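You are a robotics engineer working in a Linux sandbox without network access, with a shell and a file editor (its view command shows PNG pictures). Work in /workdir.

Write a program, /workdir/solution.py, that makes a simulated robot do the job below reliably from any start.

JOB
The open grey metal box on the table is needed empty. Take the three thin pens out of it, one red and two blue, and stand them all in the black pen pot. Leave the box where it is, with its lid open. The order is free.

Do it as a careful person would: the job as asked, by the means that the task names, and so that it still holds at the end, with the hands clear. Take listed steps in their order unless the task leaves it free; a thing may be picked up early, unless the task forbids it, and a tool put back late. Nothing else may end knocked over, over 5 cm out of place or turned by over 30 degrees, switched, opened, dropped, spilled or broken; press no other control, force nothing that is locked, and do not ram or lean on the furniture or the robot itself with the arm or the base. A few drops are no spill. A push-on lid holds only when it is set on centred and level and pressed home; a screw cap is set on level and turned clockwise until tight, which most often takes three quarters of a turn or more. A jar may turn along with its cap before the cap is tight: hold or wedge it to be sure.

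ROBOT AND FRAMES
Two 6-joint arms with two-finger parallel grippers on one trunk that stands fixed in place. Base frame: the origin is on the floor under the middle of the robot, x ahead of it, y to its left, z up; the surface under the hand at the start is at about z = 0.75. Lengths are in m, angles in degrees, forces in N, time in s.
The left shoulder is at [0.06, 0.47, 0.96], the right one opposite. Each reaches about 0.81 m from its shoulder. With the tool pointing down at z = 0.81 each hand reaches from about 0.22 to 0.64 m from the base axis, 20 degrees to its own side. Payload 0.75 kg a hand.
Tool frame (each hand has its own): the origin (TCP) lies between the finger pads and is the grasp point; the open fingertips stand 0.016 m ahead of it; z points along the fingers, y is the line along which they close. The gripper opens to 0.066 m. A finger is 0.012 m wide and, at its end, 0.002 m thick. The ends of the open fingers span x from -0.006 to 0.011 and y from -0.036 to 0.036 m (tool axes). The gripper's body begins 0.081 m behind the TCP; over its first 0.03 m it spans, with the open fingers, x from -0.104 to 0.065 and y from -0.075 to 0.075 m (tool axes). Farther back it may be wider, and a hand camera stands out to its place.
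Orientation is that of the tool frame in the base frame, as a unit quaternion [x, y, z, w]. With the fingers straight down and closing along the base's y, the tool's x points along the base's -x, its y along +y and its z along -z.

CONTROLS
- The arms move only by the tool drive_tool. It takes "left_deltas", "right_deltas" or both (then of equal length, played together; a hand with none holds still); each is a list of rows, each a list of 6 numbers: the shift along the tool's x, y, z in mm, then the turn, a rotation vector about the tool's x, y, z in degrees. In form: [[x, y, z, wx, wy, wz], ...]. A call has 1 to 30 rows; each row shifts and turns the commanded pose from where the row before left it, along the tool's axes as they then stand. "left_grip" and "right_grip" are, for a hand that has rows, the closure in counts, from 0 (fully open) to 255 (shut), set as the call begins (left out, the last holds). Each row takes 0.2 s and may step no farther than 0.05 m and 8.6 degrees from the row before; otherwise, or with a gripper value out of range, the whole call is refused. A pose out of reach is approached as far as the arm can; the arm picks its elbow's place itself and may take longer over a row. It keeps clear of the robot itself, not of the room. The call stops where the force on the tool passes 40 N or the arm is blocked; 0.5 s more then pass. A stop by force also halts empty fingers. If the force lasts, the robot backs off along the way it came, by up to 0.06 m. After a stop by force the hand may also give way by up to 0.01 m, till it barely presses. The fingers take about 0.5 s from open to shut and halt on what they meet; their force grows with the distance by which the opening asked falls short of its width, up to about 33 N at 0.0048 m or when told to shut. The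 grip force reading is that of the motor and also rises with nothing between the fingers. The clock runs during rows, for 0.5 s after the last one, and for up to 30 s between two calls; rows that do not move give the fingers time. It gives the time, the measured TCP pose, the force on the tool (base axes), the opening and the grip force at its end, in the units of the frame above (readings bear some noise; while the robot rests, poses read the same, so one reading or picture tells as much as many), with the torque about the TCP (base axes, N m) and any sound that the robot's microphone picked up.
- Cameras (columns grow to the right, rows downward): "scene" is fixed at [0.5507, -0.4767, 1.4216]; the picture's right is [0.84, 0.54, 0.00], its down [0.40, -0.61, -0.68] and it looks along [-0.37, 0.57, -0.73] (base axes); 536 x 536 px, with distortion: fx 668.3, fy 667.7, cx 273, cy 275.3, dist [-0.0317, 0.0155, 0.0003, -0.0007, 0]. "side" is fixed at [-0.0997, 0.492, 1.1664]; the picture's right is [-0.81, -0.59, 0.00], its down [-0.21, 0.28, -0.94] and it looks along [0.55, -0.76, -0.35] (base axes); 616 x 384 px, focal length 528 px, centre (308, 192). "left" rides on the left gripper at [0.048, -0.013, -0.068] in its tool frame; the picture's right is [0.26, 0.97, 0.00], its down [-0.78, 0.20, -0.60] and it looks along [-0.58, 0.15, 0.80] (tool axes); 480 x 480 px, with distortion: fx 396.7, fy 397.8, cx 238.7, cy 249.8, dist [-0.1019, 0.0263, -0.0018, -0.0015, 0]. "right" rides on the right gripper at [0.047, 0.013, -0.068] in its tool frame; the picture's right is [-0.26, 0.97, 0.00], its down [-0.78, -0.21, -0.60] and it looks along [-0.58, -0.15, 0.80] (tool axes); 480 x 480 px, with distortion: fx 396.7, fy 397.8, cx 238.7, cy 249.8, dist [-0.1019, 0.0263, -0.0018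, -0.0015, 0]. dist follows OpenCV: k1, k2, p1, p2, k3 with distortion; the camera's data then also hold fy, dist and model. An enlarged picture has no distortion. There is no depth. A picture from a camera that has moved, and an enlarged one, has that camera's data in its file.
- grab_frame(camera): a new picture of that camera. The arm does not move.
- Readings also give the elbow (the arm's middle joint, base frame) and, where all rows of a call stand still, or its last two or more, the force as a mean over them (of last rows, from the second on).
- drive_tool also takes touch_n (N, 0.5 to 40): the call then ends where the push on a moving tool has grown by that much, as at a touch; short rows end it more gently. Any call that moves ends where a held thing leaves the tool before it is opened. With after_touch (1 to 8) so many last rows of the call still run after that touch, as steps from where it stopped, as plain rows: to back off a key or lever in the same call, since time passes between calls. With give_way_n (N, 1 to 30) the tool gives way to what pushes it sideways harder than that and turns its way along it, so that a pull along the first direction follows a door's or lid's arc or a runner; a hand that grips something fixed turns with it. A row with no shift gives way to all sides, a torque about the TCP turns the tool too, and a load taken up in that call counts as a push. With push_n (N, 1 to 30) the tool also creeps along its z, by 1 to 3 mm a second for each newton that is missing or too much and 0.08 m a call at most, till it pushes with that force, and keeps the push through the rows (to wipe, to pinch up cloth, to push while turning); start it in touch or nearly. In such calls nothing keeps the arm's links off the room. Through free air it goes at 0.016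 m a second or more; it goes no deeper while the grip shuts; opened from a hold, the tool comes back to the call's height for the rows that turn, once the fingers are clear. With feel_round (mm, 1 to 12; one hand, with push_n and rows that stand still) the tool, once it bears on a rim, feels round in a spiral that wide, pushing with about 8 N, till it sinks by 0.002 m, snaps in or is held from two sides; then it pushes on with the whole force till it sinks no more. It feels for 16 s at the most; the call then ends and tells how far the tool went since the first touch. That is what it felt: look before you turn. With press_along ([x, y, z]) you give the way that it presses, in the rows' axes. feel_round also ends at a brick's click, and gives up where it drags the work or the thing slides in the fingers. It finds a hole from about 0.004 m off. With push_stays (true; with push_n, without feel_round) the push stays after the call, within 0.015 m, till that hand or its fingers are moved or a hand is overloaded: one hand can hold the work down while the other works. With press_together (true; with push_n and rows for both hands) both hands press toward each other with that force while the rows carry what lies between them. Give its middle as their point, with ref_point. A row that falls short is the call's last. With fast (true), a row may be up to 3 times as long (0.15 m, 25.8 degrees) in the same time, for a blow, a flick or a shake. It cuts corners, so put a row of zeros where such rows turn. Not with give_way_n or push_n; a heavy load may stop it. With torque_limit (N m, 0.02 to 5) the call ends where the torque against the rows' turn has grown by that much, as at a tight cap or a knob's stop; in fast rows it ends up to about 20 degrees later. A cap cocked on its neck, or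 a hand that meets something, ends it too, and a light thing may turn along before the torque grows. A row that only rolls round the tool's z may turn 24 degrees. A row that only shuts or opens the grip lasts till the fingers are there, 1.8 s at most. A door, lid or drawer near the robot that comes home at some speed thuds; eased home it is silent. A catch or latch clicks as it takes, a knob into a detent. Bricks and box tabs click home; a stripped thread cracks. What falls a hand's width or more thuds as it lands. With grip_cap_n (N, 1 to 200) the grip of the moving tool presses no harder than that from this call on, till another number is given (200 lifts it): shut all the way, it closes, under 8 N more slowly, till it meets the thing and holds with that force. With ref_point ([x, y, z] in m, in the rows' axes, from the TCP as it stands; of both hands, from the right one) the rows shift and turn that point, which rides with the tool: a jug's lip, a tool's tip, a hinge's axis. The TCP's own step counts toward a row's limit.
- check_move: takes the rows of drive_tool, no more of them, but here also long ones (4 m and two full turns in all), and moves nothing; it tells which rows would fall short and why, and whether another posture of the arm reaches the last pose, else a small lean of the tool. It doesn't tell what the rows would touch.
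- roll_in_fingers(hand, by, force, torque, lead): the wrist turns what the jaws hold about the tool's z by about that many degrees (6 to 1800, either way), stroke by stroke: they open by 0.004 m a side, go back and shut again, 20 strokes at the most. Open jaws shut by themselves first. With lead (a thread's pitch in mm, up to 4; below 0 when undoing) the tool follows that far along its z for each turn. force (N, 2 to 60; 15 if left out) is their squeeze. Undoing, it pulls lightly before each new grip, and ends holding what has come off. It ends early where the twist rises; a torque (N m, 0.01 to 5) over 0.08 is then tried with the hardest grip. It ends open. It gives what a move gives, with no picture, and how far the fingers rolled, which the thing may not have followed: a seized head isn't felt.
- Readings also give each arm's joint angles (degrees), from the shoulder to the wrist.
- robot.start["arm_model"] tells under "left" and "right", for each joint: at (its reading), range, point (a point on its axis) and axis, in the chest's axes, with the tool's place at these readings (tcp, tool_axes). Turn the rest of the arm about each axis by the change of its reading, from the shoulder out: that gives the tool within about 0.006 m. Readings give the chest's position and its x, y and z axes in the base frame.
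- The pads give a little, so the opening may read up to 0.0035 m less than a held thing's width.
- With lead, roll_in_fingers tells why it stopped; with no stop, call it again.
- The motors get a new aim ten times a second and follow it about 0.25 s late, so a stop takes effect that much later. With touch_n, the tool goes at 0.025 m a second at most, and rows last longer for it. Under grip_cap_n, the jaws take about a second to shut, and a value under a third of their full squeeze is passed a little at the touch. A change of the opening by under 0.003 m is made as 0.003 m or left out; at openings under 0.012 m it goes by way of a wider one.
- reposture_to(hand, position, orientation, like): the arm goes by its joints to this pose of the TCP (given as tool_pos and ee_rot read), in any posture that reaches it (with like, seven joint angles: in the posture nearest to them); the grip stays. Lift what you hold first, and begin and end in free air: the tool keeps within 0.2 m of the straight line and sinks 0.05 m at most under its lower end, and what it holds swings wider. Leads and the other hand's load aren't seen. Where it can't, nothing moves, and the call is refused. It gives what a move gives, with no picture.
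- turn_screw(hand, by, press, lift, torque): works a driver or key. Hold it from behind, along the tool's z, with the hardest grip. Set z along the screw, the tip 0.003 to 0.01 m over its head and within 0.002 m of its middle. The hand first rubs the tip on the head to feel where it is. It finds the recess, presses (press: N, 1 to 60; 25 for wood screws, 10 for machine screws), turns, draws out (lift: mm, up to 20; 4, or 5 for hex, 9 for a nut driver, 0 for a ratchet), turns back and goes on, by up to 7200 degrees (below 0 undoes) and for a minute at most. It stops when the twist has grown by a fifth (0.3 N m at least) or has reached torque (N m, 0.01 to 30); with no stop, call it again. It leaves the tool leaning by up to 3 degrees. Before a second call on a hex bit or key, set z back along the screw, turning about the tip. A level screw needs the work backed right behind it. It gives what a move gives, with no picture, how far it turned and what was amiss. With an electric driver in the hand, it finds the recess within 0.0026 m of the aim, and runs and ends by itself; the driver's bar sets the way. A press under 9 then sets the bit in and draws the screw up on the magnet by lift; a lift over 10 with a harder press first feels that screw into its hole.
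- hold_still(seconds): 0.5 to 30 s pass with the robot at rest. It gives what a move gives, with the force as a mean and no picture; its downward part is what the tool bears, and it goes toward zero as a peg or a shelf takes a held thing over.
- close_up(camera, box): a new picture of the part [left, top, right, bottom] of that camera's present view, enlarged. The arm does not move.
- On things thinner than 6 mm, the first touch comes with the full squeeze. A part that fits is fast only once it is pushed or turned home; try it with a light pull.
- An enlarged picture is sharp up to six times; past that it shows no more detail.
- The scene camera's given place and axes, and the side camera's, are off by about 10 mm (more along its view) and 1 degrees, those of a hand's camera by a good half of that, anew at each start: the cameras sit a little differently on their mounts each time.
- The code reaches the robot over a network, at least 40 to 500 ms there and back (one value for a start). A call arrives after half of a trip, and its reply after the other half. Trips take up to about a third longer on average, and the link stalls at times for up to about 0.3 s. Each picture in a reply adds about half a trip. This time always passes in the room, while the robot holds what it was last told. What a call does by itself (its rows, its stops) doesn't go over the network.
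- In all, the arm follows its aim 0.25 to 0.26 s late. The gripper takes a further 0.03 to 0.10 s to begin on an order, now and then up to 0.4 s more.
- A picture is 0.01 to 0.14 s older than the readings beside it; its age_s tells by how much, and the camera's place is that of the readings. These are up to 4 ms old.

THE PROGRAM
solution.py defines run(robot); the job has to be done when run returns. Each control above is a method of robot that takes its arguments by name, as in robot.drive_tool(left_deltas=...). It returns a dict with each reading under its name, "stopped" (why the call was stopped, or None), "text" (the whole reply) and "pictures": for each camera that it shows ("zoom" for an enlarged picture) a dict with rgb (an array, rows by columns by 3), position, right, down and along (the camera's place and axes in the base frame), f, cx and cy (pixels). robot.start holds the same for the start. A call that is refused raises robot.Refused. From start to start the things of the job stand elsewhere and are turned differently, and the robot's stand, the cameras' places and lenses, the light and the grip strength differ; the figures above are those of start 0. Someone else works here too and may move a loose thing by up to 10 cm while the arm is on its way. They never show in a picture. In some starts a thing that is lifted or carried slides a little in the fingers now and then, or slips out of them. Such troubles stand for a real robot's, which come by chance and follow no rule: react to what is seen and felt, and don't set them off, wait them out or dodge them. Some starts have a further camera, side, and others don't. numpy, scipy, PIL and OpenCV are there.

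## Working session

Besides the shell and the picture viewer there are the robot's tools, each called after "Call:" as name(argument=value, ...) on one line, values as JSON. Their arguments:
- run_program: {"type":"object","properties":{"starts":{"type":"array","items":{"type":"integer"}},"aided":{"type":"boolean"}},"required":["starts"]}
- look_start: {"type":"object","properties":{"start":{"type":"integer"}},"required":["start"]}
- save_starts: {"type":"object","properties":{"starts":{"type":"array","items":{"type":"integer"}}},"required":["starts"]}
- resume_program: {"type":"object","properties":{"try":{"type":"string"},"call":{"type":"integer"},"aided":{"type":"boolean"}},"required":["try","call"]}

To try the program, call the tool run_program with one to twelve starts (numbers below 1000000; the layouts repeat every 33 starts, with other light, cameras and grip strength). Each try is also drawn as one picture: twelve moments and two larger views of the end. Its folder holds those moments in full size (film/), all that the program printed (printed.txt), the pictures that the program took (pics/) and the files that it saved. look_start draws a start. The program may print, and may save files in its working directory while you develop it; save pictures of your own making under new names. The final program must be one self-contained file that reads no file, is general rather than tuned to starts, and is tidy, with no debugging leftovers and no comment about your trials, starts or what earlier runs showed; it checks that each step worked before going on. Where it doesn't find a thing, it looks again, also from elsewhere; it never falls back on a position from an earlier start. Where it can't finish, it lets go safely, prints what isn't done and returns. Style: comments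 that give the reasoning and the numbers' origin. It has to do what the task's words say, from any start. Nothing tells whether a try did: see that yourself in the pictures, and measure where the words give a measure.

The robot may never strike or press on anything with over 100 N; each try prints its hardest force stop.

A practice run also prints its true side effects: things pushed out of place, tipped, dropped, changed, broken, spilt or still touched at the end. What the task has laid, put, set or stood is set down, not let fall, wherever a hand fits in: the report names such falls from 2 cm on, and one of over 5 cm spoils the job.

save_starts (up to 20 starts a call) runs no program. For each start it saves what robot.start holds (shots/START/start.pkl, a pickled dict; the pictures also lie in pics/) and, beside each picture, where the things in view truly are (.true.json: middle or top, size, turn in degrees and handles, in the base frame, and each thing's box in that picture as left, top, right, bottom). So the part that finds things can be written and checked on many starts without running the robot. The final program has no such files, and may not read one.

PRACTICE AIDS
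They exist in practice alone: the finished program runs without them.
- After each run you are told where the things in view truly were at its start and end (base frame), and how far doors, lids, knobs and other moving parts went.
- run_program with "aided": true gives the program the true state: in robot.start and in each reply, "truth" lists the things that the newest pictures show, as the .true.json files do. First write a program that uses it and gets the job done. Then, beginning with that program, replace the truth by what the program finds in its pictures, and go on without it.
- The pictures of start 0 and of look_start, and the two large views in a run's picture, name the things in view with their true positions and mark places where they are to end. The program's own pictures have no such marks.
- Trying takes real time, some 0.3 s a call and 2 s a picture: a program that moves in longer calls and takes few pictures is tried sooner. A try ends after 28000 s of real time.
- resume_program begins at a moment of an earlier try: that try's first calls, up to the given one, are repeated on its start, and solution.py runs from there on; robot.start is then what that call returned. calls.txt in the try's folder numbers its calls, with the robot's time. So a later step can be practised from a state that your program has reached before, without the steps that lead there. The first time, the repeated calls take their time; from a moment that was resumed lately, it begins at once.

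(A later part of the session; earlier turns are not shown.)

```bash
cd /workdir && sed -n 400,770p dev/src/e_job.py
```

```text
        depth *= min(np.linalg.norm((arm.tool[:3, 3] - arm.shoulder)[:2]) / 0.5, 1) ** 3
        self.slide(arm, shifted(tool, (self.true_tool(arm)[2, 3] - tool[2, 3] - depth) * Z), pressing=True)

    def lower(self, arm, tools):
        """Go down through these frames till the hand is held up. Returns its height over the last one.

        In free air, friction reads as up to 8 N upward and makes the arm lag by up to 9 mm,
        but there it follows on when it is sent deeper.
        """
        def height():
            return self.true_tool(arm)[2, 3]

        def follows(tool):
            before = height()
            self.slide(arm, tool, pressing=True)
            return height() < before - 0.002

        for tool in tools:
            moved = follows(tool)
            lags = height() > tool[2, 3] + 0.008
            if arm.force[2] > 12 or (lags and not (moved and follows(shifted(tool, -0.005 * Z)))):
                self.press(arm, tool, 0.002)  # takes the push off
                break
        return height() - tools[-1][2, 3]

    def park(self, arm):
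        """Take an empty hand out of the way, to watch the pot (at first, the table's middle) from there."""
        target = np.array([0.43, 0, TABLE + 0.05])
        if 'pot' in self.belief:
            target = self.belief['pot'][:3] + POT_RIM * Z
        if arm not in self.parked or apart(self.parked[arm], target) > 0.12:
            scene_camera = np.array(self.robot.start['pictures']['scene']['position'])
            self.travel(arm, self.table.plan_park(arm, target, scene_camera))
            arm.set_gap(FULL_GAP)
            self.parked[arm] = target

    # ---- looking round

    def close_views(self):
        """Views of the hands' cameras from place after place over the table."""
        # The fingers cover so much of a picture that it shows only half of the box.
        targets = [to_world(self.belief[name], offset * Y) for name, offset in
                   (('box', 0.06), ('box', -0.06), ('pot', 0)) if name in self.belief]
        targets += [np.array([x, y, TABLE]) for y in (0.0, 0.2, -0.2, 0.4, -0.4) for x in (0.35, 0.55)]
        for target in targets:
            tool, cost, arm = cheapest((*self.table.plan_view(arm, target), arm) for arm in self.arms)
            if cost < IMPOSSIBLE:
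                self.park(self.other(arm))
                self.travel(arm, tool)
                yield self.eyes.hand_view(arm)

    def look_into_pot(self, view):
        """The colours that show of the pens stood in the pot. If all do, their places are noted."""
        pens = self.eyes.pens_in_pot(view, [colour for colour, _ in self.table.standing])
        if len(pens) == len(self.table.standing):
            self.table.standing = pens
        return Counter(colour for colour, _ in pens)

    def survey(self):
        """Look from more and more places till a pen shows lying about, or all show in the pot."""
        table, unseen = self.table, ['box', 'pot']
        for arm in self.arms:
            self.park(arm)
        for view in itertools.chain(self.eyes.still_views(self.arms), self.close_views()):
            shown = [name for name in ('box', 'pot') if self.eyes.find(view, name)]
            unseen = [name for name in unseen if name not in shown]
            if unseen:
                continue
            self.eyes.find_pens(view)
            for name in list(table.lying):
                # Before a pen is given up, it is looked at from close by.
                limit = PATIENCE if apart(view.eye, self.belief[name]) < CLOSE else PATIENCE - 1
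                if all(self.misses(arm, name) >= limit for arm in self.arms):
                    del table.lying[name]
            if table.lying:
                return
            # One pen in the pot may have hidden another. From afar they can't be told apart.
            if 'pot' in shown and apart(view.eye, self.belief['pot']) < CLOSE:
                table.seen_in_pot |= self.look_into_pot(view)
                if not table.missing():
                    return

    # ---- handling pens

    def check_held(self, arm):
        if not HELD_GAP[0] < arm.gap < HELD_GAP[1]:
            raise Trouble(f'there is no pen in the {arm.side} hand')

    def misses(self, arm, name):
        """How often this arm has failed to take a pen from where this one lies."""
        return sum(apart(place, self.belief[name]) < 0.03 for each, place in self.failures if each is arm)

    def choose(self, arms, names):
        """The easiest pick: arm, pen, grasp, and whether to sweep the pen aside first.

        A pen is laid down on the way, or swept aside, only if that is clearly easier.
        """
        table, plans = self.table, []
        for way, extra in (('direct', 0), ('relay', 2), ('sweep', 3)):
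            takers, sweeps = table.takers(self.arms) if way == 'relay' else None, way == 'sweep'
            for arm, name in itertools.product(arms, names):
                grasp, cost = table.plan_sweep(arm, name) if sweeps else table.plan_pick(arm, name, takers)
                if cost < IMPOSSIBLE and self.misses(arm, name) < PATIENCE:
                    # Where plain picks keep failing, another pen may lie against this one.
                    doubt = self.misses(arm, name) * (0.1 if sweeps else 1.5)
                    plans.append(((arm, name, grasp, sweeps), cost + extra + doubt))
            if plans and cheapest(plans)[1] < AWKWARD:
                break
        if not plans:
            self.failures += [(arm, self.belief[name][:3]) for arm in arms for name in names] * (PATIENCE - 1)
            raise Trouble('no hand can take a pen')
        return cheapest(plans)[0]

    def look_at_pen(self, arm, name, close=False):
        view = self.eyes.hand_view(arm)
        self.belief.loosen('box', NUDGED / 2)
        box_shows = self.eyes.find(view, 'box', far=not close)
        # From close by, too little of the box shows to be sure of it.
        if not box_shows and not close and self.table.over_box(self.belief[name][:3]):
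            raise Trouble('the box is not where it was')
        if not self.eyes.track_pen(view, name):
            raise Trouble('the pen is not where it was')

    def sweep(self, arm, name, grasp):
        """Hook the fingers over a pen and draw it aside. Returns the tool's frame at the end."""
        tools = [self.table.sweep_tool(name, grasp, share) for share in (0, 0.3, 0.6, 1)]
        arm.set_gap(SWEEP_GAP)
        # A wall that is in the way guides the finger down; the soft arm gives.
        for distance in (0.025, 0.012, 0.0):
            self.slide(arm, backed_off(tools[0], distance), pressing=True)
        self.press(arm, tools[0])
        arm.set_gap(HOOK_GAP)
        for tool in tools:
            self.press(arm, tool)
        return tools[-1]

    def part(self, arm, tool):
        """Set nearly shut fingers astride a pen and open them, which shoves its neighbours aside."""
        arm.set_gap(PART_GAP)
        self.lower(arm, [backed_off(tool, distance) for distance in (0.018, 0.012, 0.008, 0.004)])
        for gap in (0.015, 0.023, PICK_GAP):  # the hand sinks as the pens give way
            self.press(arm, tool)
            arm.set_gap(gap)

    def pinch(self, arm, tool):
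        """Shut the fingers on a pen that lies between them."""
        # The fingertips must get past the pen's middle, so they are sent a little into what it lies on.
        # A leaning hand rests on one finger, and can go deeper once that has come nearer to the pen.
        for gap in (0.018, 0):
            self.press(arm, tool)
            arm.set_gap(gap)
            if arm.gap > max(gap + 0.004, HELD_GAP[1]):  # friction on the surface holds the fingers back
                self.slide(arm, shifted(self.true_tool(arm), 0.0015 * Z), pressing=True)
        self.check_held(arm)

    def pick(self, arm, name, grasp, sweeps):
        """Take a lying pen and lift it. The aim is corrected by two looks on the way down."""
        def aim():
            return surface_tool(frame_of(self.belief[name]), hold_frame(*grasp[:2]), grasp[2])

        self.park(self.other(arm))
        arm.set_gap(PICK_GAP)
        self.travel(arm, backed_off(aim(), PICK_LOOKS[0]))
        for _ in range(3):
            self.look_at_pen(arm, name)
            if sweeps or self.table.grasp_cost(arm, name, grasp) > AWKWARD:
                grasp, sweeps = self.choose([arm], [name])[2:]
            if are_near(backed_off(aim(), PICK_LOOKS[0]), self.true_tool(arm), 0.035, 20 * DEG):
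                break
            self.approach(arm, backed_off(aim(), PICK_LOOKS[0]))
        self.slide(arm, backed_off(aim(), PICK_LOOKS[1]))
        before = aim()
        self.look_at_pen(arm, name, close=True)
        tool = aim()
        if not are_near(before, tool, 0.025, 15 * DEG):
            raise Trouble('the pen is not where it was')
        if sweeps:
            tool = self.sweep(arm, name, grasp)
        elif self.table.crowding(tool, self.table.lying_frames(name)) > 0.5 or self.misses(arm, name):
            self.part(arm, tool)  # after a miss, a pen may lie against this one unseen
        else:
            self.slide(arm, backed_off(tool, 0.018))  # the fingertips are still 8 mm over the pen
            self.lower(arm, [backed_off(tool, distance) for distance in (0.008, 0.004, 0.0)])
        self.pinch(arm, tool)
        self.held = Held(arm, self.table.lying.pop(name), hold_frame(*grasp[:2]), 0)
        self.slide(arm, shifted(tool, LIFT * Z))

    def look_at_hand(self):
        """Check the held pen. Returns the view past it."""
        self.check_held(self.held.arm)
        view = self.eyes.hand_view(self.held.arm)
        hold = self.eyes.measure_hold(view, self.held)
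        if hold is not None:
            self.held = self.held._replace(hold=hold)
        return view

    def watch(self):
        """Measure pot and held pen together, so that the errors of hand and cameras drop out."""
        own, pot_seen, pen_seen = self.look_at_hand(), 0, 0
        self.belief.loosen('pot', NUDGED)
        for view in self.eyes.still_views([self.other(self.held.arm)]):
            pot_seen += self.eyes.find(view, 'pot')
            pen_seen += self.eyes.track_held(view, self.held)
            if min(pot_seen, pen_seen) >= 2:
                break
        if not pot_seen:
            raise Trouble('the pot is not in sight')
        if not pen_seen and not self.eyes.find(own, 'pot', far=False):
            raise Trouble('the pen does not show together with the pot')

    def hover(self, stand):
        """Bring the held pen over the pot. Returns the stand, as corrected by the looks there."""
        table, arm = self.table, self.held.arm
        self.travel(arm, table.stand_tools(self.held.hold, stand)[0])
        for _ in range(4):
            self.watch()
            stand, cost = table.plan_stand(arm, self.held.hold, near=stand)
            if cost >= IMPOSSIBLE:
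                raise Trouble('the pot is out of reach from this side')
            if self.approach(arm, table.stand_tools(self.held.hold, stand)[0]):
                return stand
        raise Trouble('the pen does not come to rest over the pot')

    def insert(self, stand):
        """Lower the held pen to the pot's floor, and check that the pot is still round it."""
        arm, pot = self.held.arm, self.belief['pot'][:3]
        hover, tool = self.table.stand_tools(self.held.hold, stand)
        # Under the rim, steps of at most 18 mm limit the push on anything that is in the way.
        depths = HOVER + np.array([0.01, 0.028, 0.046, 0.062, 0.078, POT_RIM - POT_FLOOR])
        way = (tool - hover)[:3, 3]
        short = self.lower(arm, [shifted(hover, way * share) for share in depths / depths[-1]])
        self.check_held(arm)
        # A pen is set down, not let fall. Only the last try may leave it to slide down along another one.
        if short > (0.015 if self.held.tries < PATIENCE else 0.04):
            self.table.blocked.append(stand[0])
            raise Trouble('something is in the way in the pot')
        for view in self.eyes.still_views([self.other(arm)]):
            if self.eyes.find(view, 'pot'):
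                break
        if apart(self.belief['pot'], pot) > POT_RADIUS / 2:
            raise Trouble('the pot is not where it was')

    def stand(self, stand):
        """Stand the held pen in the pot, and look whether all pens put there show."""
        table, arm, colour = self.table, self.held.arm, self.held.colour
        stand = self.hover(stand)
        self.insert(stand)
        arm.set_gap(RELEASE_GAP)
        self.held = None
        if sum(each == colour for each, _ in table.standing) == PENS[colour]:  # this one had come out again
            table.standing = [pen for pen in table.standing if pen[0] != colour]
        table.standing.append((colour, shifted(table.stand_pen(stand), -self.belief['pot'][:3])))
        for tool in way_out(self.true_tool(arm)):
            self.slide(arm, tool)
        arm.set_gap(FULL_GAP)
        view = self.eyes.hand_view(arm)
        self.belief.loosen('pot', NUDGED)
        table.seen_in_pot = self.look_into_pot(view) if self.eyes.find(view, 'pot') else Counter()

    def lay_down(self):
        """Lay the held pen down, if possible where it can be taken with a hold that suits the pot."""
        table, arm, hold = self.table, self.held.arm, self.held.hold
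        for takers in (table.takers(self.arms), []):
            lay, cost = table.plan_lay(arm, hold, takers)
            if cost < IMPOSSIBLE:
                break
        else:
            raise Trouble('there is no place to lay the pen down')
        tool = surface_tool(table.laid_pen(lay), hold, lay[3])
        self.travel(arm, shifted(tool, LIFT * Z))
        self.slide(arm, shifted(tool, 0.02 * Z))
        # The hand's height is known less well here, so it feels its way down.
        self.lower(arm, [shifted(tool, height * Z) for height in np.arange(0.008, -0.03, -0.004)])
        arm.set_gap(PICK_GAP)
        self.held = None
        table.lying.clear()
        self.slide(arm, backed_off(tool, PICK_LOOKS[0]))

    def put_away(self):
        """Stand the held pen in the pot or, if this hold does not allow that, lay it down."""
        self.look_at_hand()
        stand, cost = self.table.plan_stand(self.held.arm, self.held.hold)
        self.held = self.held._replace(tries=self.held.tries + 1)
        if cost < IMPOSSIBLE and self.held.tries <= PATIENCE:
            self.stand(stand)
        else:
            self.lay_down()

    # ---- the whole

    def recover(self):
        """Get the hands clear after a trouble, keeping a pen that is still held."""
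        self.table.lying.clear()
        if self.held and self.held.arm.gap < HELD_GAP[0]:
            self.held = None
        for arm in self.arms:
            if arm not in self.parked:
                if not self.held and arm.gap < PICK_GAP - 0.005:
                    arm.set_gap(RELEASE_GAP)
                # Straight up, as far as that goes: 0.15 m takes a pen out of the pot.
                rise = np.clip(TABLE + 0.27 - arm.tool[2, 3], 0, 0.15)
                for share in (1, 0.7, 0.4, 0.2):
                    path = self.straight_path(arm, shifted(self.true_tool(arm), share * rise * Z))
                    if path is not None and joint_margin(path[-1]) > min(joint_margin(arm.joints) - DEG, 0):
                        self.move(arm, path)
                        break

    def next_pen(self):
        """Deal with one pen. Returns whether there may be more to do."""
        if not self.held:
            if not self.table.lying:
                self.survey()
            if not self.table.lying:
                return False
            arm, name, grasp, sweeps = self.choose(self.arms, self.table.lying)
            place = self.belief[name][:3]
            try:
                self.pick(arm, name, grasp, sweeps)
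            finally:
                if not self.held:
                    self.failures.append((arm, place))
        self.put_away()
        return bool(self.table.missing())

    def stand_clear(self):
        """End with empty hands, away from everything."""
        if self.held:
            self.lay_down()
        for arm in self.arms:
            self.park(arm)

    def repeat(self, step, attempts):
        """Do a step till it has no more to do, getting clear after each trouble. Returns the last trouble."""
        trouble = None
        for _ in range(attempts):
            try:
                if trouble:
                    self.recover()
                trouble = None
                if not step():
                    break
            except (Trouble, self.robot.Refused) as caught:
                trouble = caught
        return trouble

    def do(self):
        """Do the job, and print what is not done or not confirmed."""
        for arm in self.arms:
            self.eyes.calibrate(arm)
        trouble = self.repeat(self.next_pen, ATTEMPTS)
        if trouble:
            self.repeat(self.recover, 1)
        trouble = self.repeat(self.stand_clear, 3) or trouble
        left_out = PENS - Counter(colour for colour, _ in self.table.standing)
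        for colour in left_out.elements():
            print(f'Not done: a {colour} pen could not be stood in the pot.')
        for colour in (self.table.missing() - left_out).elements():
            print(f'Not confirmed: a {colour} pen was stood in the pot, but does not show among the others.')
        if trouble:
            print('Last trouble:', trouble)


def run(robot):
    Job(robot).do()
```

```bash
cd /workdir && cat dev/src/z_dev.py; cat dev/replay.py; cat dev/say.sh
```

```text
# ======== development only
import pickle, time, traceback, os
_out = open('say.txt', 'w', buffering=1)
def say(*a): print(*a, file=_out)
np.set_printoptions(precision=1, suppress=True, linewidth=220)
_U = np.r_[[1e3] * 3, [57.3] * 3]
_log, _views, _ctx = [], [], dict(truth=None, t0=time.time(), clock=0)
class _Spy:
    def __init__(s, robot):
        s._r = robot; s.start = dict(robot.start); s.Refused = robot.Refused
        if 'arm_model' not in s.start or 'scene' not in (s.start.get('pictures') or {}):
            say('RESUMED', list(s.start))
            s.start = {**pickle.load(open('/workdir/shots/3402/start.pkl', 'rb')), **{k: v for k, v in s.start.items() if k != 'pictures'}}
        _log.append(('start', {}, s.start))
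    def __getattr__(s, name):
        def call(**kw):
            r = getattr(s._r, name)(**kw); _log.append((name, kw, r)); _ctx['clock'] = r.get('clock', _ctx['clock'])
            if r.get('truth'): _ctx['truth'] = r['truth']
            if r.get('stopped'): say('   STOPPED', r['stopped'])
            for l in r.get('text', '').split('\n'):
                if 'leant' in l or 'touch' in l: say('   NOTE', l); _ctx.setdefault('troubles', []).append(f'{len(_log) - 1}:{l[:60]}')
            if r.get('sound') or 'sound' in r.get('text', '') : say('   SOUND', [l for l in r['text'].split('\n') if 'sound' in l])
            return r
        return call
def _wrap(cls, name, after):
    f = getattr(cls, name)
    def g(s, *a, **k):
        r = f(s, *a, **k); after(s, r, *a, **k); return r
    setattr(cls, name, g)
def _enter(cls, name, text):
    f = getattr(cls, name)
    def g(s, *a, **k):
        say(f'[{len(_log) - 1} t={_ctx["clock"]:.0f}] {name}', text(s, *a, **k)); return f(s, *a, **k)
    setattr(cls, name, g)
def _canvas(v):
    if not _views or _views[-1][0] is not v:
        _flush()
        im = np.clip(v.rgb[..., ::-1] * 1.4, 0, 255).astype(np.uint8).copy(); im[v.open == 0] = im[v.open == 0] * 0.7
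        _views.append((v, im, len(_log) - 1))
    return _views[-1][1]
def _flush():
    while _views:
        v, im, n = _views.pop(); cv2.putText(im, f'{n} {v.camera}', (4, 16), 0, 0.55, (0, 255, 255), 2); cv2.imwrite(f'v{n:03d}.jpg', im)
def _matched(s, m, samples):
    im = _canvas(s.view); d = np.linalg.solve(s.root, m.mean - s.mean); s.trace(d)
    if m.score > 3:
        for u in s.pixels(d):
            if np.abs(u).max() < 2000: cv2.circle(im, tuple(int(x) for x in np.round(u * 8)), 6, (0, 255, 0) if is_good(m) else (255, 0, 255), -1, cv2.LINE_AA, 3)
        say(f'   fit@{len(_log) - 1} {s.view.camera} {sorted(set(s.outline.kinds))[-1] if len(s.outline.kinds) else ""} sc {m.score:.1f} sh {m.share:.2f} chi {np.linalg.norm(d):.1f} cam', m.mean[:6] * _U, 'obj', m.mean[6:] * _U)
    else: say(f'   fit@{len(_log) - 1} none {m.score:.1f} {m.share:.2f}')
_wrap(Matcher, 'best', _matched)
def _followed(s, r, path, **k):
    want = s.forward(path[-1])[0]
    say(f'   go@{len(_log) - 1} {s.side} n{len(path)} p', s.tool[:3, 3] * 1e3, 'err', (s.tool[:3, 3] - want[:3, 3]) * 1e3, 'dq', (s.joints - path[-1]) / DEG, 'q', np.round(s.joints / DEG).astype(int), 'lead', s.lead / DEG, 'F', _log[-1][2][s.side + '_force'], 'gap', s.gap)
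_wrap(Arm, 'follow', _followed)
_wrap(Arm, 'set_gap', lambda s, r, g: say(f'   gap@{len(_log) - 1}', s.side, g, '->', s.gap))
_wrap(Planner, 'plan_stand', lambda s, r, *a, **k: say('   plan_stand', r[0] * [57.3, 57.3, 57.3, 1e3, 1e3], 'cost %.2f' % r[1]))
_wrap(Planner, 'plan_pick', lambda s, r, arm, name, taker=None: r[1] < 100 and say('   plan_pick', arm.side, name, bool(taker), r[0] * [57.3, 1e3, 57.3], 'cost %.2f' % r[1]))
def _truth(s, r, *a, **k):
    if _ctx['truth']: say('   truth', [(t['name'][-3:], t['centre'], t['yaw'], t['tilt']) for t in _ctx['truth'] if t['name'] in ('pen', 'pen pot', 'cash box') and 'centre' in t]); _ctx['truth'] = None
_wrap(Eyes, 'grab', _truth)
_wrap(Job, 'choose', lambda s, r, *a: say('   CHOSE', r[0].side, r[1], s.table.lying[r[1]], s.belief[r[1]] * _U, r[2] * [57.3, 1e3, 57.3], 'SWEEP' * r[3]))
_wrap(Planner, 'plan_sweep', lambda s, r, arm, name: r[1] < 100 and say('   plan_sweep', arm.side, name, r[0] * [57.3, 1e3, 57.3], 'cost %.2f' % r[1]))
_wrap(Job, 'lower', lambda s, r, *a: say('   LOWERED short %.1f' % (r * 1e3)))
_wrap(Job, 'watch', lambda s, r: say('   WATCHED pen', (s.true_tool(s.held.arm) @ s.held.hold)[:3, 3] * 1e3, 'pot', s.belief['pot'][:2] * 1e3))
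_wrap(Eyes, 'pens_in_pot', lambda s, r, v, c: say('   INPOT', len(r), 'of', len(s.table.standing), [(c, (f[:3, 3] + s.belief['pot'][:3]) * 1e3, round(np.arccos(-f[2, 0]) / DEG), round(np.arctan2(f[1, 0], f[0, 0]) / DEG)) for c, f in r]))
_wrap(Eyes, 'find_pens', lambda s, r, v: say('   PENS', [(n, s.table.lying[n], s.belief[n] * _U) for n in s.table.lying]))
for _n in ('sweep', 'part', 'pick', 'stand', 'lay_down', 'survey', 'recover', 'put_away'):
    if hasattr(Job, _n): _enter(Job, _n, lambda s, *a, **k: '')
def _grip(s, r):
    t = [t for t in _log[-1][2].get('truth') or [] if t['name'] == 'pen']
    if not _ctx.get('looked') is s.held.arm or _ctx.get('picked'): _ctx.setdefault('grips', []).append(f"{s.held.arm.side[0]}{_ctx['lean']:.0f}/{s.held.arm.gap * 1e3:.1f}/{(np.linalg.inv(_ctx['hold']) @ s.held.hold)[2, 3] * 1e3:.1f}")
    _ctx['looked'] = s.held.arm; _ctx['picked'] = False
def _picked(s, r, arm, name, grasp, sweeps): _ctx.update(picked=True, hold=s.held.hold, lean=grasp[2] / DEG)
_wrap(Job, 'pick', _picked); _wrap(Job, 'look_at_hand', _grip)
_wrap(Job, 'lower', lambda s, r, a, t: t[0][2, 3] > 0.85 and _ctx.setdefault('shorts', []).append(round(r * 1e3)))
_init = Trouble.__init__
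def _trouble(s, *a): say(f'[{len(_log) - 1}] TROUBLE', *a); _ctx.setdefault('troubles', []).append(f'{len(_log) - 1}:{"LOST" if "left the tool" in a[0] else a[0][:50]}'); _init(s, *a)
Trouble.__init__ = _trouble
STRESS = os.environ.get('NOPE', '@@STRESS@@')
_rng = np.random.default_rng(0)
def _drop(s, what):
    arm = s.held.arm; arm.set_gap(0.018); s.held = None; _ctx['drops'] = _ctx.get('drops', 0) + 1
    raise Trouble('T-' + what)
if STRESS == 'wall':
    ATTEMPTS = 24
    _put = Job.put_away
    def _put_away(s):
        if _ctx.get('drops', 0) < 2 and not _ctx.get('skip'):
            s.look_at_hand(); arm = s.held.arm; box = s.belief['box']; pen = s.true_tool(arm) @ s.held.hold
            if s.table.over_box(pen[:3, 3]) and abs(pen[0, 0]) > 0.95:
                side = np.sign(arm.shoulder[1]) * (1 if _rng.random() < 0.7 else -1)
                goal = frame(to_world(box, np.array([0, side * (0.122 - _rng.uniform(0.007, 0.016)), 0.052])), axes_of(box)) @ np.linalg.inv(s.held.hold)
                if joint_margin(arm.inverse(goal)) > 4 * DEG:
                    s.approach(arm, shifted(goal, 0.03 * Z)); s.slide(arm, shifted(goal, 0.012 * Z)); s.slide(arm, goal)
                    _drop(s, 'wall')
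        _put(s)
    Job.put_away = _put_away
if STRESS in ('pair', 'twins'):
    _choose0, _pinch = Job.choose, Job.pinch
    def _chosen0(s, arms, names):
        if STRESS == 'twins' and not _ctx.get('drops') and any('red' in n for n in names): names = [n for n in names if 'red' in n]
        r = _choose0(s, arms, names); _ctx['pick'] = r
        return r
    def _pinched(s, arm, tool):
        _, name, grasp, _ = _ctx['pick']; others = s.table.lying_frames(name)
        if not _ctx.get('drops') and others and (STRESS == 'pair' or 'blue' in name):
            pen = frame_of(s.belief[name]); off = min(((o[:3, 3] - pen[:3, 3]) @ pen[:3, 1] for o in others), key=abs); sg = np.sign(off)
            at = lambda y: shifted(surface_tool(pen, hold_frame(grasp[0], 0.0), grasp[2] * 0.5), sg * y * pen[:3, 1])
            _ctx['drops'] = 1
            s.slide(arm, shifted(tool, 0.025 * Z)); arm.set_gap(0.0); s.slide(arm, shifted(at(-0.016), 0.02 * Z))
            s.lower(arm, [shifted(at(-0.016), h * Z) for h in (0.008, 0.002)])
            for y in np.linspace(-0.01, abs(off) - 0.014, 6): s.slide(arm, shifted(at(y), 0.002 * Z))
            s.slide(arm, shifted(at(y - 0.006), 0.004 * Z)); s.slide(arm, shifted(at(y - 0.006), 0.04 * Z))
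            raise Trouble('T-pair')
        _pinch(s, arm, tool)
    Job.choose, Job.pinch = _chosen0, _pinched
_wrap(Job, 'part', lambda s, r, *a: _ctx.setdefault('troubles', []).append(f'{len(_log) - 1}:parted'))
_wrap(Job, 'sweep', lambda s, r, *a: _ctx.setdefault('troubles', []).append(f'{len(_log) - 1}:swept'))
if STRESS == 'cross':
    ATTEMPTS = 24
    _put = Job.put_away
    def _put_away(s):
        if _ctx.get('drops', 0) < 2 and len(s.table.standing) >= _ctx.setdefault('after', _rng.integers(3)):
            s.look_at_hand(); arm = s.held.arm; box = s.belief['box']
            side = (-1) ** (_ctx.get('drops', 0) + _ctx.setdefault('k0', _rng.integers(2))); at = to_world(box, np.array([side * (0.082 - _rng.uniform(0.008, 0.013)), _rng.uniform(-0.04, 0.04), 0.052]))
            goals = [surface_tool(frame(at, axes_of(box) @ turn(Z, h * DEG)), s.held.hold, l * DEG) for h in (90, -90) for l in range(-35, 36, 5)]
            goal, cost = cheapest((g, s.table.course_cost(arm, np.array([shifted(g, 0.05 * Z), shifted(g, 0.02 * Z)]), 0.018, 0.02)) for g in goals)
            if cost < 100:
                s.travel(arm, shifted(goal, 0.05 * Z)); v = s.look_at_hand(); s.eyes.find(v, 'box', far=False)
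                goal = shifted(goal, s.belief['box'][:3] - box[:3]); s.slide(arm, shifted(goal, 0.015 * Z)); s.slide(arm, goal)
                _drop(s, 'back' if side > 0 else 'front')
        _put(s)
    Job.put_away = _put_away
if STRESS == 'rain':
    ATTEMPTS = 24
    _move = Job.move
    def _moved(s, arm, path, **k):
        if s.held and s.held.arm is arm and k.get('step') and len(path) > 10 and _ctx.get('drops', 0) < 3 and s.table.over_box(s.true_tool(arm)[:3, 3]):
            _move(s, arm, path[:_rng.integers(1, 12)], **k); _drop(s, 'rain')
        _move(s, arm, path, **k)
    Job.move = _moved
if STRESS == 'travel':
    ATTEMPTS = 26
    _move = Job.move
    def _moved(s, arm, path, **k):
        if s.held and s.held.arm is arm and k.get('step') and len(path) > 10 and _ctx.get('drops', 0) < 3:
            _move(s, arm, path[:int(len(path) * _rng.uniform(0.15, 0.9))], **k); _drop(s, 'travel')
        _move(s, arm, path, **k)
    Job.move = _moved
if STRESS == 'moved':
    _choose = Job.choose
    def _chosen(s, arms, names):
        if len(arms) == 2 and _ctx.get('drops', 0) < 3:
            kind = ['pot', 'box', 'pen'][(_ctx.get('drops', 0) + _ctx.setdefault('k0', _rng.integers(3))) % 3]; _ctx['drops'] = _ctx.get('drops', 0) + 1
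            a = _rng.uniform(0, 6.28); d = _rng.uniform(0.05, 0.1) * np.array([np.cos(a), np.sin(a)])
            if kind == 'box': d[0] = -abs(d[0])
            if kind == 'pen': d[0] *= 0.1; d[1] *= 0.4
            for n in {'pot': ['pot'], 'box': ['box', *s.table.lying], 'pen': list(s.table.lying)}[kind]: s.belief.mean[s.belief.slots[n][:2]] += d
            say('   FALSIFIED', kind, d * 1e3); _ctx.setdefault('troubles', []).append(f'{len(_log) - 1}:T-{kind}{np.round(d * 1e3)}')
        return _choose(s, arms, names)
    Job.choose = _chosen
_run = run
def run(robot):
    global _rng
    _rng = np.random.default_rng(int(abs(robot.start['left_tool_pos'][0] * 1e4 + robot.start['right_tool_pos'][2] * 1e8)))
    try: _run(_Spy(robot))
    except Exception:
        say(traceback.format_exc()); print(traceback.format_exc()[-300:])
    finally:
        _flush(); pickle.dump(_log, open('log.pkl', 'wb'))
        print(f'calls {len(_log) - 1} clock {_ctx["clock"]:.0f} real {time.time() - _ctx["t0"]:.0f}', *_ctx.get('grips', ''), _ctx.get('shorts', ''), _ctx.get('troubles', [])[:14] or '')
"""replay.py RUN STRESS [last call]: feed a logged run's replies to the present sources"""
import sys,pickle,os,glob,numpy as np
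run,stress=sys.argv[1:3]; last=int(sys.argv[3]) if len(sys.argv)>3 else 10**6
log=pickle.load(open(f'/workdir/runs/{run}/log.pkl','rb'))
src=''.join(open(f).read() for f in sorted(glob.glob('/workdir/dev/src/*.py'))).replace('@@STRESS@@',stress).replace("pickle.dump(_log, open('log.pkl', 'wb'))","pass")
d=f'/workdir/runs/rp_{run}';os.makedirs(d,exist_ok=True);os.chdir(d)
calls=[]
class Out(BaseException): pass
class R:
    start=log[0][2]
    class Refused(Exception): pass
    def __getattr__(s,name):
        def f(**k):
            calls.append((name,k));i=len(calls)
            if i>=len(log) or i>last or log[i][0]!=name or set(k)!=set(log[i][1]) or k.get('camera')!=log[i][1].get('camera'): raise Out()
            return log[i][2]
        return f
G={};exec(compile(src,'x','exec'),G)
try: G['run'](R())
except Out: print('out of step at',len(calls),'of',len(log))
#!/bin/sh
# condensed log: dev/say.sh RUN [from-line pattern]
grep -v -e '^   truth' -e 'fit@[0-9]* none' -e ' mount ' -e '^  File' -e '^    [~^ ]*$' /workdir/runs/$1/say.txt | cut -c1-${2:-200}
```

```bash
cd /workdir && grep -n -e TROUBLE -e CHOSE -e PENS runs/029_start44/say.txt | cut -c1-220 | head -40
```

```text
55:   PENS [('red 0', 'red', array([350.1,  54.1, 759. ,  -0. ,   0. ,  -2.1])), ('blue 0', 'blue', array([350.3,   4.3, 759. ,  -0. ,   0. ,  -1.7])), ('blue 1', 'blue', array([349.9, 103.7, 759. ,  -0. ,  -0. ,  -1.6])
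59:   CHOSE right blue 0 blue [350.3   4.3 759.   -0.    0.   -1.7] [  6.7 -47.4  -0.3] 
138:   CHOSE right red 0 red [355.9  48.7 759.   -0.    0.   -2. ] [  2.  -50.    7.4] 
231:   CHOSE right blue 1 blue [356.5  98.9 759.   -0.   -0.   -1.6] [  8.4 -42.7  12.9] 
261:[107] TROUBLE T-back
285:   PENS []
293:   PENS [('blue 0', 'blue', array([434.6,  74. , 759. ,   0. ,   0.1,  89.7]))]
296:   CHOSE right blue 0 blue [434.6  74.  759.    0.    0.1  89.7] [ 15.7 -26.7 -27. ] SWEEP
304:   CHOSE right blue 0 blue [435.1  72.2 758.9   0.    0.2  89.9] [ 14.7 -26.5 -27. ] SWEEP
334:[139] TROUBLE T-front
370:   PENS []
376:   PENS []
381:   PENS []
386:   PENS []
394:   PENS [('blue 0', 'blue', array([283.9,  84.5, 759.1,  -0. ,  -0. ,  87.9]))]
397:   CHOSE left blue 0 blue [283.9  84.5 759.1  -0.   -0.   87.9] [-0.1 -0.  27. ] SWEEP
417:   CHOSE left blue 0 blue [300.4  77.3 788.8   0.  -41.   63.6] [-35.   44.7 -27. ] SWEEP
422:[156] TROUBLE the pen is not where it was
445:   PENS []
451:   PENS []
456:   PENS []
461:   PENS []
479:   PENS [('blue 0', 'blue', array([282.8,  85.5, 759.2,  -0. ,  -0. ,  89.4]))]
482:   CHOSE left blue 0 blue [282.8  85.5 759.2  -0.   -0.   89.4] [ 0.6 -0.  27. ] SWEEP
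503:   CHOSE left blue 0 blue [298.7  80.2 786.3   0.  -43.5  60. ] [-35.  45. -27.] SWEEP
508:[173] TROUBLE the pen is not where it was
542:   PENS []
548:   PENS []
553:   PENS []
558:   PENS []
576:   PENS [('blue 0', 'blue', array([285.5,  86.4, 768.7,  -0. ,   8.6,  92.2]))]
579:   CHOSE right blue 0 blue [285.5  86.4 768.7  -0.    8.6  92.2] [ 40.  -16.4  27. ] SWEEP
589:   CHOSE right blue 0 blue [284.7  83.1 763.4  -0.    2.3  90.4] [ 32.9 -18.2  27. ] SWEEP
609:[204] TROUBLE there is no pen in the right hand
622:   PENS [('blue 0', 'blue', array([299.8,  91.9, 759. ,  -0. ,   0. ,  85.8]))]
625:   CHOSE right blue 0 blue [299.8  91.9 759.   -0.    0.   85.8] [ 40.  -13.3  27. ] SWEEP
633:   CHOSE right blue 0 blue [298.8  90.9 758.9  -0.    0.1  86. ] [ 40.  -12.9  27. ] SWEEP
```

```bash
cd /workdir && sed -n '386,424p;560,640p' runs/029_start44/say.txt | grep -v '^   truth' | cut -c1-200; ls runs/029_start44/v1[45]*.jpg runs/029_start44/v1[6789]*.jpg
```

```text
   PENS []
   go@148 left n23 p [354.1  94.7 941.3] err [ 1.2 -2.5  0.2] dq [-0.2  0.2 -0.2  0.6 -0.4 -0.5] q [-61  23  85  24  70  89] lead [-0.1  0.7 -0.6 -0.1 -0.1 -0. ] F [-8.3, 16.1, -0.8] gap 0.066
   fit@149 left light line sc 36.2 sh 0.81 chi 0.9 cam [ 2.7 -4.7  1.2  0.6  1.  -0.8] obj [358.3  47.7 750.1  -0.1  -0.   -0. ]
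   fit@149 none 0.0 0.00
   fit@149 none 0.0 0.00
   fit@149 left dark step sc 16.9 sh 0.81 chi 0.4 cam [ 2.5 -4.7  1.1  0.5  0.9 -0.8] obj [283.9  84.5 759.1  -0.   -0.   87.9]
   fit@149 left dark step sc 7.6 sh 0.53 chi 0.3 cam [ 2.7 -4.7  1.2  0.6  0.9 -0.8] obj [281.8  42.1 759.    0.    0.  -92.5]
   PENS [('blue 0', 'blue', array([283.9,  84.5, 759.1,  -0. ,  -0. ,  87.9]))]
   plan_sweep left blue 0 [-0.1 -0.  27. ] cost 0.00
   plan_sweep right blue 0 [ 27.4 -13.7  27. ] cost 0.49
   CHOSE left blue 0 blue [283.9  84.5 759.1  -0.   -0.   87.9] [-0.1 -0.  27. ] SWEEP
[149 t=319] pick 
   gap@150 left 0.032 -> 0.0309
   go@153 left n60 p [348.1  85.4 886.2] err [-0.4 -1.6  0.6] dq [-0.1 -0.2  0.1 -0.1 -0.4 -0.3] q [ -46   43   61  -18   96 -132] lead [ 0.1  0.9 -0.8  0.1  0.4  0.3] F [-19.4, 17.6, -2.4] gap 0.0309
   fit@154 left light line sc 12.2 sh 0.82 chi 0.7 cam [ 1.4 -1.8  3.2  0.2 -1.1  0.1] obj [358.1  48.  750.   -0.1  -0.   -0. ]
   fit@154 left dark step sc 10.3 sh 0.69 chi 1.2 cam [-0.9 -1.2  1.3  0.6 -1.6 -0.7] obj [285.   84.1 759.2  -0.   -0.1  89.3]
   fit@154 left dark step sc 9.2 sh 0.64 chi 0.9 cam [-0.7 -0.3  1.5  0.3 -1.6 -0. ] obj [285.1  83.5 759.1  -0.   -0.   90.1]
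   fit@154 left dark step sc 6.0 sh 0.67 chi 0.4 cam [-0.  -1.6  2.1  0.4 -1.4 -0.1] obj [285.4  58.9 759.   -0.    0.  -89.1]
   fit@154 left dark step sc 12.3 sh 0.78 chi 1.3 cam [ 0.3 -0.7  2.3  0.1 -1.3  0.1] obj [291.2  79.4 771.3   0.    7.1  93.7]
   fit@154 left dark step sc 8.0 sh 0.64 chi 1.8 cam [ 2.3 -3.1  3.9  0.4 -0.9 -0.2] obj [285.7  81.7 760.7   0.   -1.5  89.1]
   fit@154 left dark step sc 8.6 sh 0.69 chi 2.1 cam [ 0.7  0.2  2.7 -0.3 -1.2  0.5] obj [298.5  74.8 785.4  -0.   17.4  99.5]
   fit@154 left dark step sc 12.3 sh 0.72 chi 0.9 cam [ 2.3 -1.2  4.  -0.3 -0.9  0.4] obj [300.4  77.3 788.8   0.  -41.   63.6]
   fit@154 left dark step sc 8.1 sh 0.73 chi 2.6 cam [ 3.5 -3.6  4.9  0.3 -0.6 -0.1] obj [302.2  72.1 792.1  -0.   13.9  97.5]
   fit@154 left dark step sc 6.4 sh 0.71 chi 0.8 cam [ 0.1 -1.7  2.2  0.5 -1.4 -0.1] obj [291.2  57.3 771.1   0.   12.1 -95.7]
   fit@154 left dark step sc 7.3 sh 0.83 chi 1.2 cam [-0.5 -1.5  1.7  0.5 -1.5 -0.2] obj [295.6  54.7 779.7   0.   -9.7 -84.4]
   fit@154 left dark step sc 6.7 sh 0.69 chi 0.3 cam [ 1.4 -2.   3.3  0.2 -1.1  0. ] obj [ 293.4   59.   775.3   -0.    32.5 -109.2]
   fit@154 left dark step sc 5.1 sh 0.51 chi 0.9 cam [ 1.7 -2.5  3.5  0.2 -1.   0.1] obj [302.1  75.3 791.5  -0.  -30.9 -69.5]
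   fit@154 left dark step sc 5.5 sh 0.67 chi 0.9 cam [ 2.9 -2.   4.4 -0.2 -0.7  0.3] obj [307.3  48.9 801.6   0.   -2.9 -88.7]
   plan_sweep left blue 0 [-35.   44.7 -27. ] cost 0.41
   CHOSE left blue 0 blue [300.4  77.3 788.8   0.  -41.   63.6] [-35.   44.7 -27. ] SWEEP
   go@155 left n16 p [270.1 129.  951.8] err [ 2.  -0.8 -1.3] dq [ 0.2  0.4 -0.2  0.1 -0.1 -0.4] q [ -66    2  111   20   53 -124] lead [-0.3 -1.   0.2 -0.1  0.  -0.1] F [6.6, -12.5, -2.6] gap 0.0309
   fit@156 left light line sc 22.8 sh 0.88 chi 0.5 cam [ 0.5 -2.   1.3  0.7 -0.8 -0.7] obj [358.1  48.4 750.   -0.1  -0.    0. ]
   fit@156 none -4.2 0.02
[156] TROUBLE the pen is not where it was
[156 t=352] recover 
   go@157 left n5 p [ 268.6  130.2 1021.1] err [-1.5  1.2  1.1] dq [-0.3 -0.3  0.2  0.3  0.2 -0.1] q [ -67   -2  103   18   65 -119] lead [-0.  -0.7 -1.  -0.3  0.2  0.5] F [1.3, 0.4, -9.7] gap 0.0309
   fit@183 left light line sc 34.4 sh 0.82 chi 0.9 cam [ 3.1 -3.9  1.5  1.1  1.2 -0.8] obj [358.   49.1 750.   -0.1  -0.    0. ]
   fit@183 none 0.0 0.00
   fit@183 none 0.0 0.00
   fit@183 left dark step sc 14.2 sh 0.73 chi 0.4 cam [ 2.9 -3.8  1.4  1.1  1.1 -0.8] obj [282.8  86.2 759.2  -0.   -0.   89.9]
   fit@183 left dark step sc 9.9 sh 0.62 chi 0.2 cam [ 3.  -3.9  1.4  1.1  1.1 -0.8] obj [282.1  43.9 759.1  -0.    0.  -91.2]
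   fit@183 left dark step sc 16.3 sh 0.79 chi 0.3 cam [ 3.1 -3.9  1.5  1.1  1.1 -0.8] obj [285.5  86.4 768.7  -0.    8.6  92.2]
   fit@183 left dark step sc 14.0 sh 0.72 chi 0.5 cam [ 3.2 -3.9  1.5  1.1  1.2 -0.8] obj [284.1  86.8 763.6   0.   -6.4  88.1]
   fit@183 left dark step sc 15.0 sh 0.75 chi 0.4 cam [ 3.1 -3.8  1.5  1.1  1.2 -0.8] obj [289.2  87.  781.6  -0.   18.7  95.3]
   fit@183 left dark step sc 15.4 sh 0.77 chi 0.7 cam [ 3.1 -4.   1.5  1.1  1.1 -0.8] obj [292.2  90.4 792.5  -0.  -23.9  83.2]
   fit@183 left dark step sc 10.8 sh 0.63 chi 0.5 cam [ 3.1 -3.8  1.5  1.1  1.2 -0.8] obj [296.8  87.1 809.1   0.   -3.5  89.5]
   fit@183 left dark step sc 10.0 sh 0.62 chi 1.1 cam [ 3.  -4.   1.5  1.1  1.1 -0.8] obj [287.1  48.9 776.3  -0.    7.6 -93.3]
   fit@183 left dark step sc 9.9 sh 0.62 chi 1.2 cam [ 3.  -4.   1.4  1.1  1.1 -0.8] obj [288.   50.2 779.2   0.   -5.7 -89.4]
   fit@183 left dark step sc 10.5 sh 0.62 chi 0.5 cam [ 3.1 -4.   1.5  1.1  1.1 -0.8] obj [289.5  50.4 784.3   0.   16.8 -96.2]
   fit@183 left dark step sc 10.1 sh 0.61 chi 0.7 cam [ 3.  -3.9  1.5  1.1  1.1 -0.8] obj [293.2  54.1 795.8   0.  -23.3 -83.3]
   fit@183 left dark step sc 9.2 sh 0.58 chi 0.8 cam [ 3.2 -4.   1.5  1.1  1.2 -0.8] obj [295.   57.5 802.3   0.   -1.9 -90.4]
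   PENS [('blue 0', 'blue', array([285.5,  86.4, 768.7,  -0. ,   8.6,  92.2]))]
   plan_sweep left blue 0 [ 8.7  0.  27. ] cost 0.00
   plan_sweep right blue 0 [ 40.  -16.4  27. ] cost 0.13
   CHOSE right blue 0 blue [285.5  86.4 768.7  -0.    8.6  92.2] [ 40.  -16.4  27. ] SWEEP
[183 t=448] pick 
   go@184 left n22 p [ 246.1  404.1 1152.7] err [-0.3  2.6  2.3] dq [ 1.6 -0.1 -0.  -0.8  0.7  1.1] q [ 24 -37 115 -44 104  87] lead [-1.6 -0.7  0.1  0.8 -0.7 -1.1] F [10.1, 1.9, 7.3] gap 0.066
   gap@185 left 0.066 -> 0.066
   gap@186 right 0.032 -> 0.0315
   go@187 right n20 p [343.6  -0.2 886.9] err [3.  2.  1.8] dq [-0.   0.4 -1.2 -0.4  0.4  0.1] q [ 46  39  74  43  66 -53] lead [ 0.1  0.3 -0.3  0.4 -0.4 -0.1] F [-14.2, -16.3, 3.2] gap 0.0315
   fit@188 right light line sc 16.6 sh 0.85 chi 1.1 cam [-0.8  1.2  4.7  3.2 -0.7 -0.9] obj [358.   49.1 750.   -0.1  -0.    0.1]
   fit@188 right dark step sc 12.0 sh 0.80 chi 1.7 cam [-0.8  4.3  5.5  2.6 -0.8 -0.8] obj [284.7  83.1 763.4  -0.    2.3  90.4]
   plan_sweep right blue 0 [ 32.9 -18.2  27. ] cost 0.18
   CHOSE right blue 0 blue [284.7  83.1 763.4  -0.    2.3  90.4] [ 32.9 -18.2  27. ] SWEEP
   go@189 right n6 p [315.7  23.6 818.7] err [ 0.4 -1.8  0.8] dq [-0.2 -0.4  0.6  0.1 -0.2 -0.3] q [ 50  47  72  44  62 -53] lead [ 0.3  0.6 -0.9  0.3 -0.3  0.3] F [-12.6, -16.0, 4.9] gap 0.0315
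   fit@190 right light line sc 16.3 sh 0.96 chi 1.3 cam [-0.9  4.9  4.5  2.9 -0.4 -0.7] obj [358.2  48.1 750.   -0.1  -0.   -0. ]
   fit@190 right dark step sc 17.0 sh 0.82 chi 0.8 cam [-0.7  5.3  4.8  2.8 -0.3 -0.6] obj [283.9  80.9 763.   -0.    2.4  90.6]
[190 t=476] sweep 
   gap@191 right 0.019 -> 0.0189
   go@192 right n3 p [300.6  40.8 791.1] err [-0.5  0.6 -0.2] dq [ 0.2 -0.1  0.1 -0.2 -0.3 -0.1] q [ 53  50  71  44  58 -53] lead [ 0.3  0.6 -0.9  0.4 -0.3 -0. ] F [-11.2, -16.9, 5.6] gap 0.0189
   go@193 right n1 p [296.5  47.  781.4] err [0.5 0.2 0.1] dq [ 0.1 -0.  -0.1 -0.5 -0.1  0.3] q [ 53  52  70  44  58 -53] lead [ 0.3  0.6 -0.9  0.4 -0.3  0.2] F [-9.9, -16.6, 6.1] gap 0.0189
   go@194 right n1 p [296.6  52.2 774.3] err [ 5.2 -0.7  2.2] dq [-0.3 -0.2 -0.2 -0.5 -0.2  0.3] q [ 54  53  69  45  57 -53] lead [ 0.3  0.6 -0.9  0.4 -0.3  0.2] F [-7.2, -15.9, 7.5] gap 0.0185
   go@195 right n1 p [296.5  53.2 773.7] err [5.1 0.3 3.4] dq [-0.4 -0.2 -0.4 -0.2 -0.   0.3] q [ 54  54  68  45  57 -53] lead [ 0.3  0.6  0.1  0.4 -0.3 -0. ] F [4.6, 0.1, 7.2] gap 0.0184
   gap@196 right 0.013 -> 0.0129
   go@197 right n1 p [294.3  53.4 771.2] err [2.9 0.5 3.1] dq [-0.1 -0.3 -0.1 -0.2 -0.2  0.5] q [ 54  54  69  45  57 -53] lead [ 0.3  0.6  0.1  0.4 -0.3 -0. ] F [6.6, 5.6, 6.5] gap 0.0129
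   go@198 right n2 p [296.5  55.5 769.8] err [-6.   2.4  2.6] dq [ 0.3 -0.  -0.1  0.9  0.8  0.2] q [ 54  54  68  44  55 -54] lead [ 0.3  0.6  0.1 -0.  -0.3 -0. ] F [5.2, 6.2, 11.5] gap 0.0155
   go@199 right n2 p [314.5  56.6 771.4] err [1.  3.4 5.6] dq [ 0.1 -0.5  0.1  0.6 -0.6  0.1] q [ 54  53  69  41  51 -54] lead [-0.  -0.4  0.1 -0.  -0.3 -0. ] F [10.1, 13.4, 4.0] gap 0.0134
   go@200 right n2 p [323.5  54.9 767.9] err [-4.7  1.5  0.5] dq [ 0.3  0.  -0.2  0.2  0.6  0.3] q [ 55  53  69  36  49 -54] lead [-0.  -0.4  0.1 -0.  -0.3 -0. ] F [4.3, 7.9, 3.1] gap 0.0121
   go@201 right n1 p [325.7  55.9 768. ] err [-2.5  2.5  4.1] dq [ 0.4 -0.5  0.1 -0.1 -0.   0.5] q [ 55  53  69  36  48 -54] lead [-0.   0.6  0.1 -0.  -0.3 -0. ] F [4.8, 8.5, 7.8] gap 0.0121
   gap@202 right 0.018 -> 0.0172
   go@203 right n1 p [324.8  56.7 768.6] err [-3.4  3.2  4.1] dq [ 0.4 -0.4  0.1  0.2 -0.   0.2] q [ 55  52  69  37  48 -54] lead [-0.   0.6  0.1 -0.  -0.3 -0. ] F [2.0, 4.4, 7.0] gap 0.017
   gap@204 right 0 -> 0.0
[204] TROUBLE there is no pen in the right hand
[204 t=498] recover 
   gap@205 right 0.024 -> 0.0233
   go@206 right n11 p [322.   56.3 902.9] err [ -1.6  -1.5 -16.3] dq [ 0.1  1.7 -0.3 -0.4  0.5  0.3] q [ 55  41  62  29  65 -42] lead [-0.1 -2.  -0.6  0.4  0.  -0.1] F [-1.1, -2.0, -9.4] gap 0.024
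[206 t=504] survey 
   go@207 right n21 p [ 267.7 -427.8 1134.3] err [-3.4 -0.3  8.1] dq [-1.  -1.7 -0.2  0.9 -0.2 -0.7] q [ -4 -37 110  17  92 -52] lead [ 1.  -0.4  0.2 -0.5 -0.1  0.7] F [9.5, 2.0, 8.4] gap 0.024
   gap@208 right 0.066 -> 0.066
   fit@209 scene light line sc 28.5 sh 0.63 chi 2.7 cam [ 3.8 -2.3 -6.9 -0.7  0.1 -0.1] obj [362.   51.3 750.   -0.1  -0.   -0.8]
   fit@209 scene light line sc 37.0 sh 0.68 chi 0.2 cam [ 3.6 -2.6 -7.2 -0.7  0.1 -0.1] obj [362.9  51.5 750.   -0.1  -0.   -1.2]
   fit@209 scene dark step sc 26.5 sh 0.81 chi 0.2 cam [ 3.5 -2.5 -7.1 -0.7  0.1 -0.1] obj [ 416.8 -224.8  750.1    0.1    0.    -2.8]
   fit@209 scene dark step sc 17.9 sh 0.84 chi 0.1 cam [ 3.5 -2.5 -7.1 -0.7  0.1 -0.1] obj [299.8  91.9 759.   -0.    0.   85.8]
   fit@209 scene dark step sc 7.3 sh 0.52 chi 0.3 cam [ 3.5 -2.5 -7.1 -0.7  0.1 -0.1] obj [296.6  48.1 759.   -0.    0.  -94.3]
   PENS [('blue 0', 'blue', array([299.8,  91.9, 759. ,  -0. ,   0. ,  85.8]))]
   plan_sweep left blue 0 [-27.4  -0.   27. ] cost 0.15
   plan_sweep right blue 0 [ 40.  -13.3  27. ] cost 0.11
   CHOSE right blue 0 blue [299.8  91.9 759.   -0.    0.   85.8] [ 40.  -13.3  27. ] SWEEP
[209 t=512] pick 
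   gap@210 right 0.032 -> 0.0323
   go@211 right n20 p [341.5 -15.9 859.7] err [-2.2 -0.4 -0.7] dq [ 0.1 -0.1  0.4  0.1 -0.   0. ] q [ 43  36  89  58  54 -68] lead [ 0.2  0.7 -0.9  0.4 -0.2 -0. ] F [-11.9, -13.0, 3.6] gap 0.0323
   fit@212 right light line sc 22.2 sh 0.86 chi 1.2 cam [-0.6  2.9 -1.3  3.8 -0.5 -2.1] obj [362.9  51.2 750.   -0.1  -0.   -1. ]
   fit@212 right dark step sc 19.9 sh 0.95 chi 0.5 cam [-0.3  3.2 -1.1  3.7 -0.5 -2.2] obj [298.8  90.9 758.9  -0.    0.1  86. ]
   plan_sweep right blue 0 [ 40.  -12.9  27. ] cost 0.10
   CHOSE right blue 0 blue [298.8  90.9 758.9  -0.    0.1  86. ] [ 40.  -12.9  27. ] SWEEP
   go@213 right n5 p [323.4  27.3 813.6] err [ 1.1 -0.1 -0.1] dq [ 0.   0.  -0.3 -0.6 -0.   0.2] q [ 49  45  80  54  52 -63] lead [ 0.1  0.7 -0.6  0.6 -0.2 -0.2] F [-11.9, -15.2, 5.3] gap 0.0323
   fit@214 right light line sc 16.3 sh 1.00 chi 1.7 cam [ 0.2  4.   2.2  3.6 -0.4 -1.8] obj [364.   50.1 750.   -0.1  -0.   -1.2]
   fit@214 right dark step sc 21.3 sh 0.94 chi 0.5 cam [ 0.3  4.   2.5  3.5 -0.3 -1.8] obj [299.3  90.1 758.8  -0.    0.2  86.1]
[214 t=532] sweep 
   gap@215 right 0.019 -> 0.0177
   go@216 right n3 p [311.5  47.3 784.2] err [-0.1 -1.8 -2. ] dq [-0.1  0.1  0.2 -0.1  0.  -0.3] q [ 51  50  77  57  50 -63] lead [ 0.1  0.7 -0.6  0.4 -0.2 -0.2] F [-11.0, -15.2, 7.0] gap 0.0177
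runs/029_start44/v144.jpg
runs/029_start44/v145.jpg
runs/029_start44/v146.jpg
runs/029_start44/v147.jpg
runs/029_start44/v149.jpg
runs/029_start44/v154.jpg
runs/029_start44/v156.jpg
runs/029_start44/v161.jpg
runs/029_start44/v162.jpg
runs/029_start44/v163.jpg
runs/029_start44/v164.jpg
runs/029_start44/v166.jpg
runs/029_start44/v171.jpg
runs/029_start44/v173.jpg
runs/029_start44/v178.jpg
runs/029_start44/v179.jpg
runs/029_start44/v180.jpg
runs/029_start44/v181.jpg
runs/029_start44/v183.jpg
runs/029_start44/v188.jpg
runs/029_start44/v190.jpg
```

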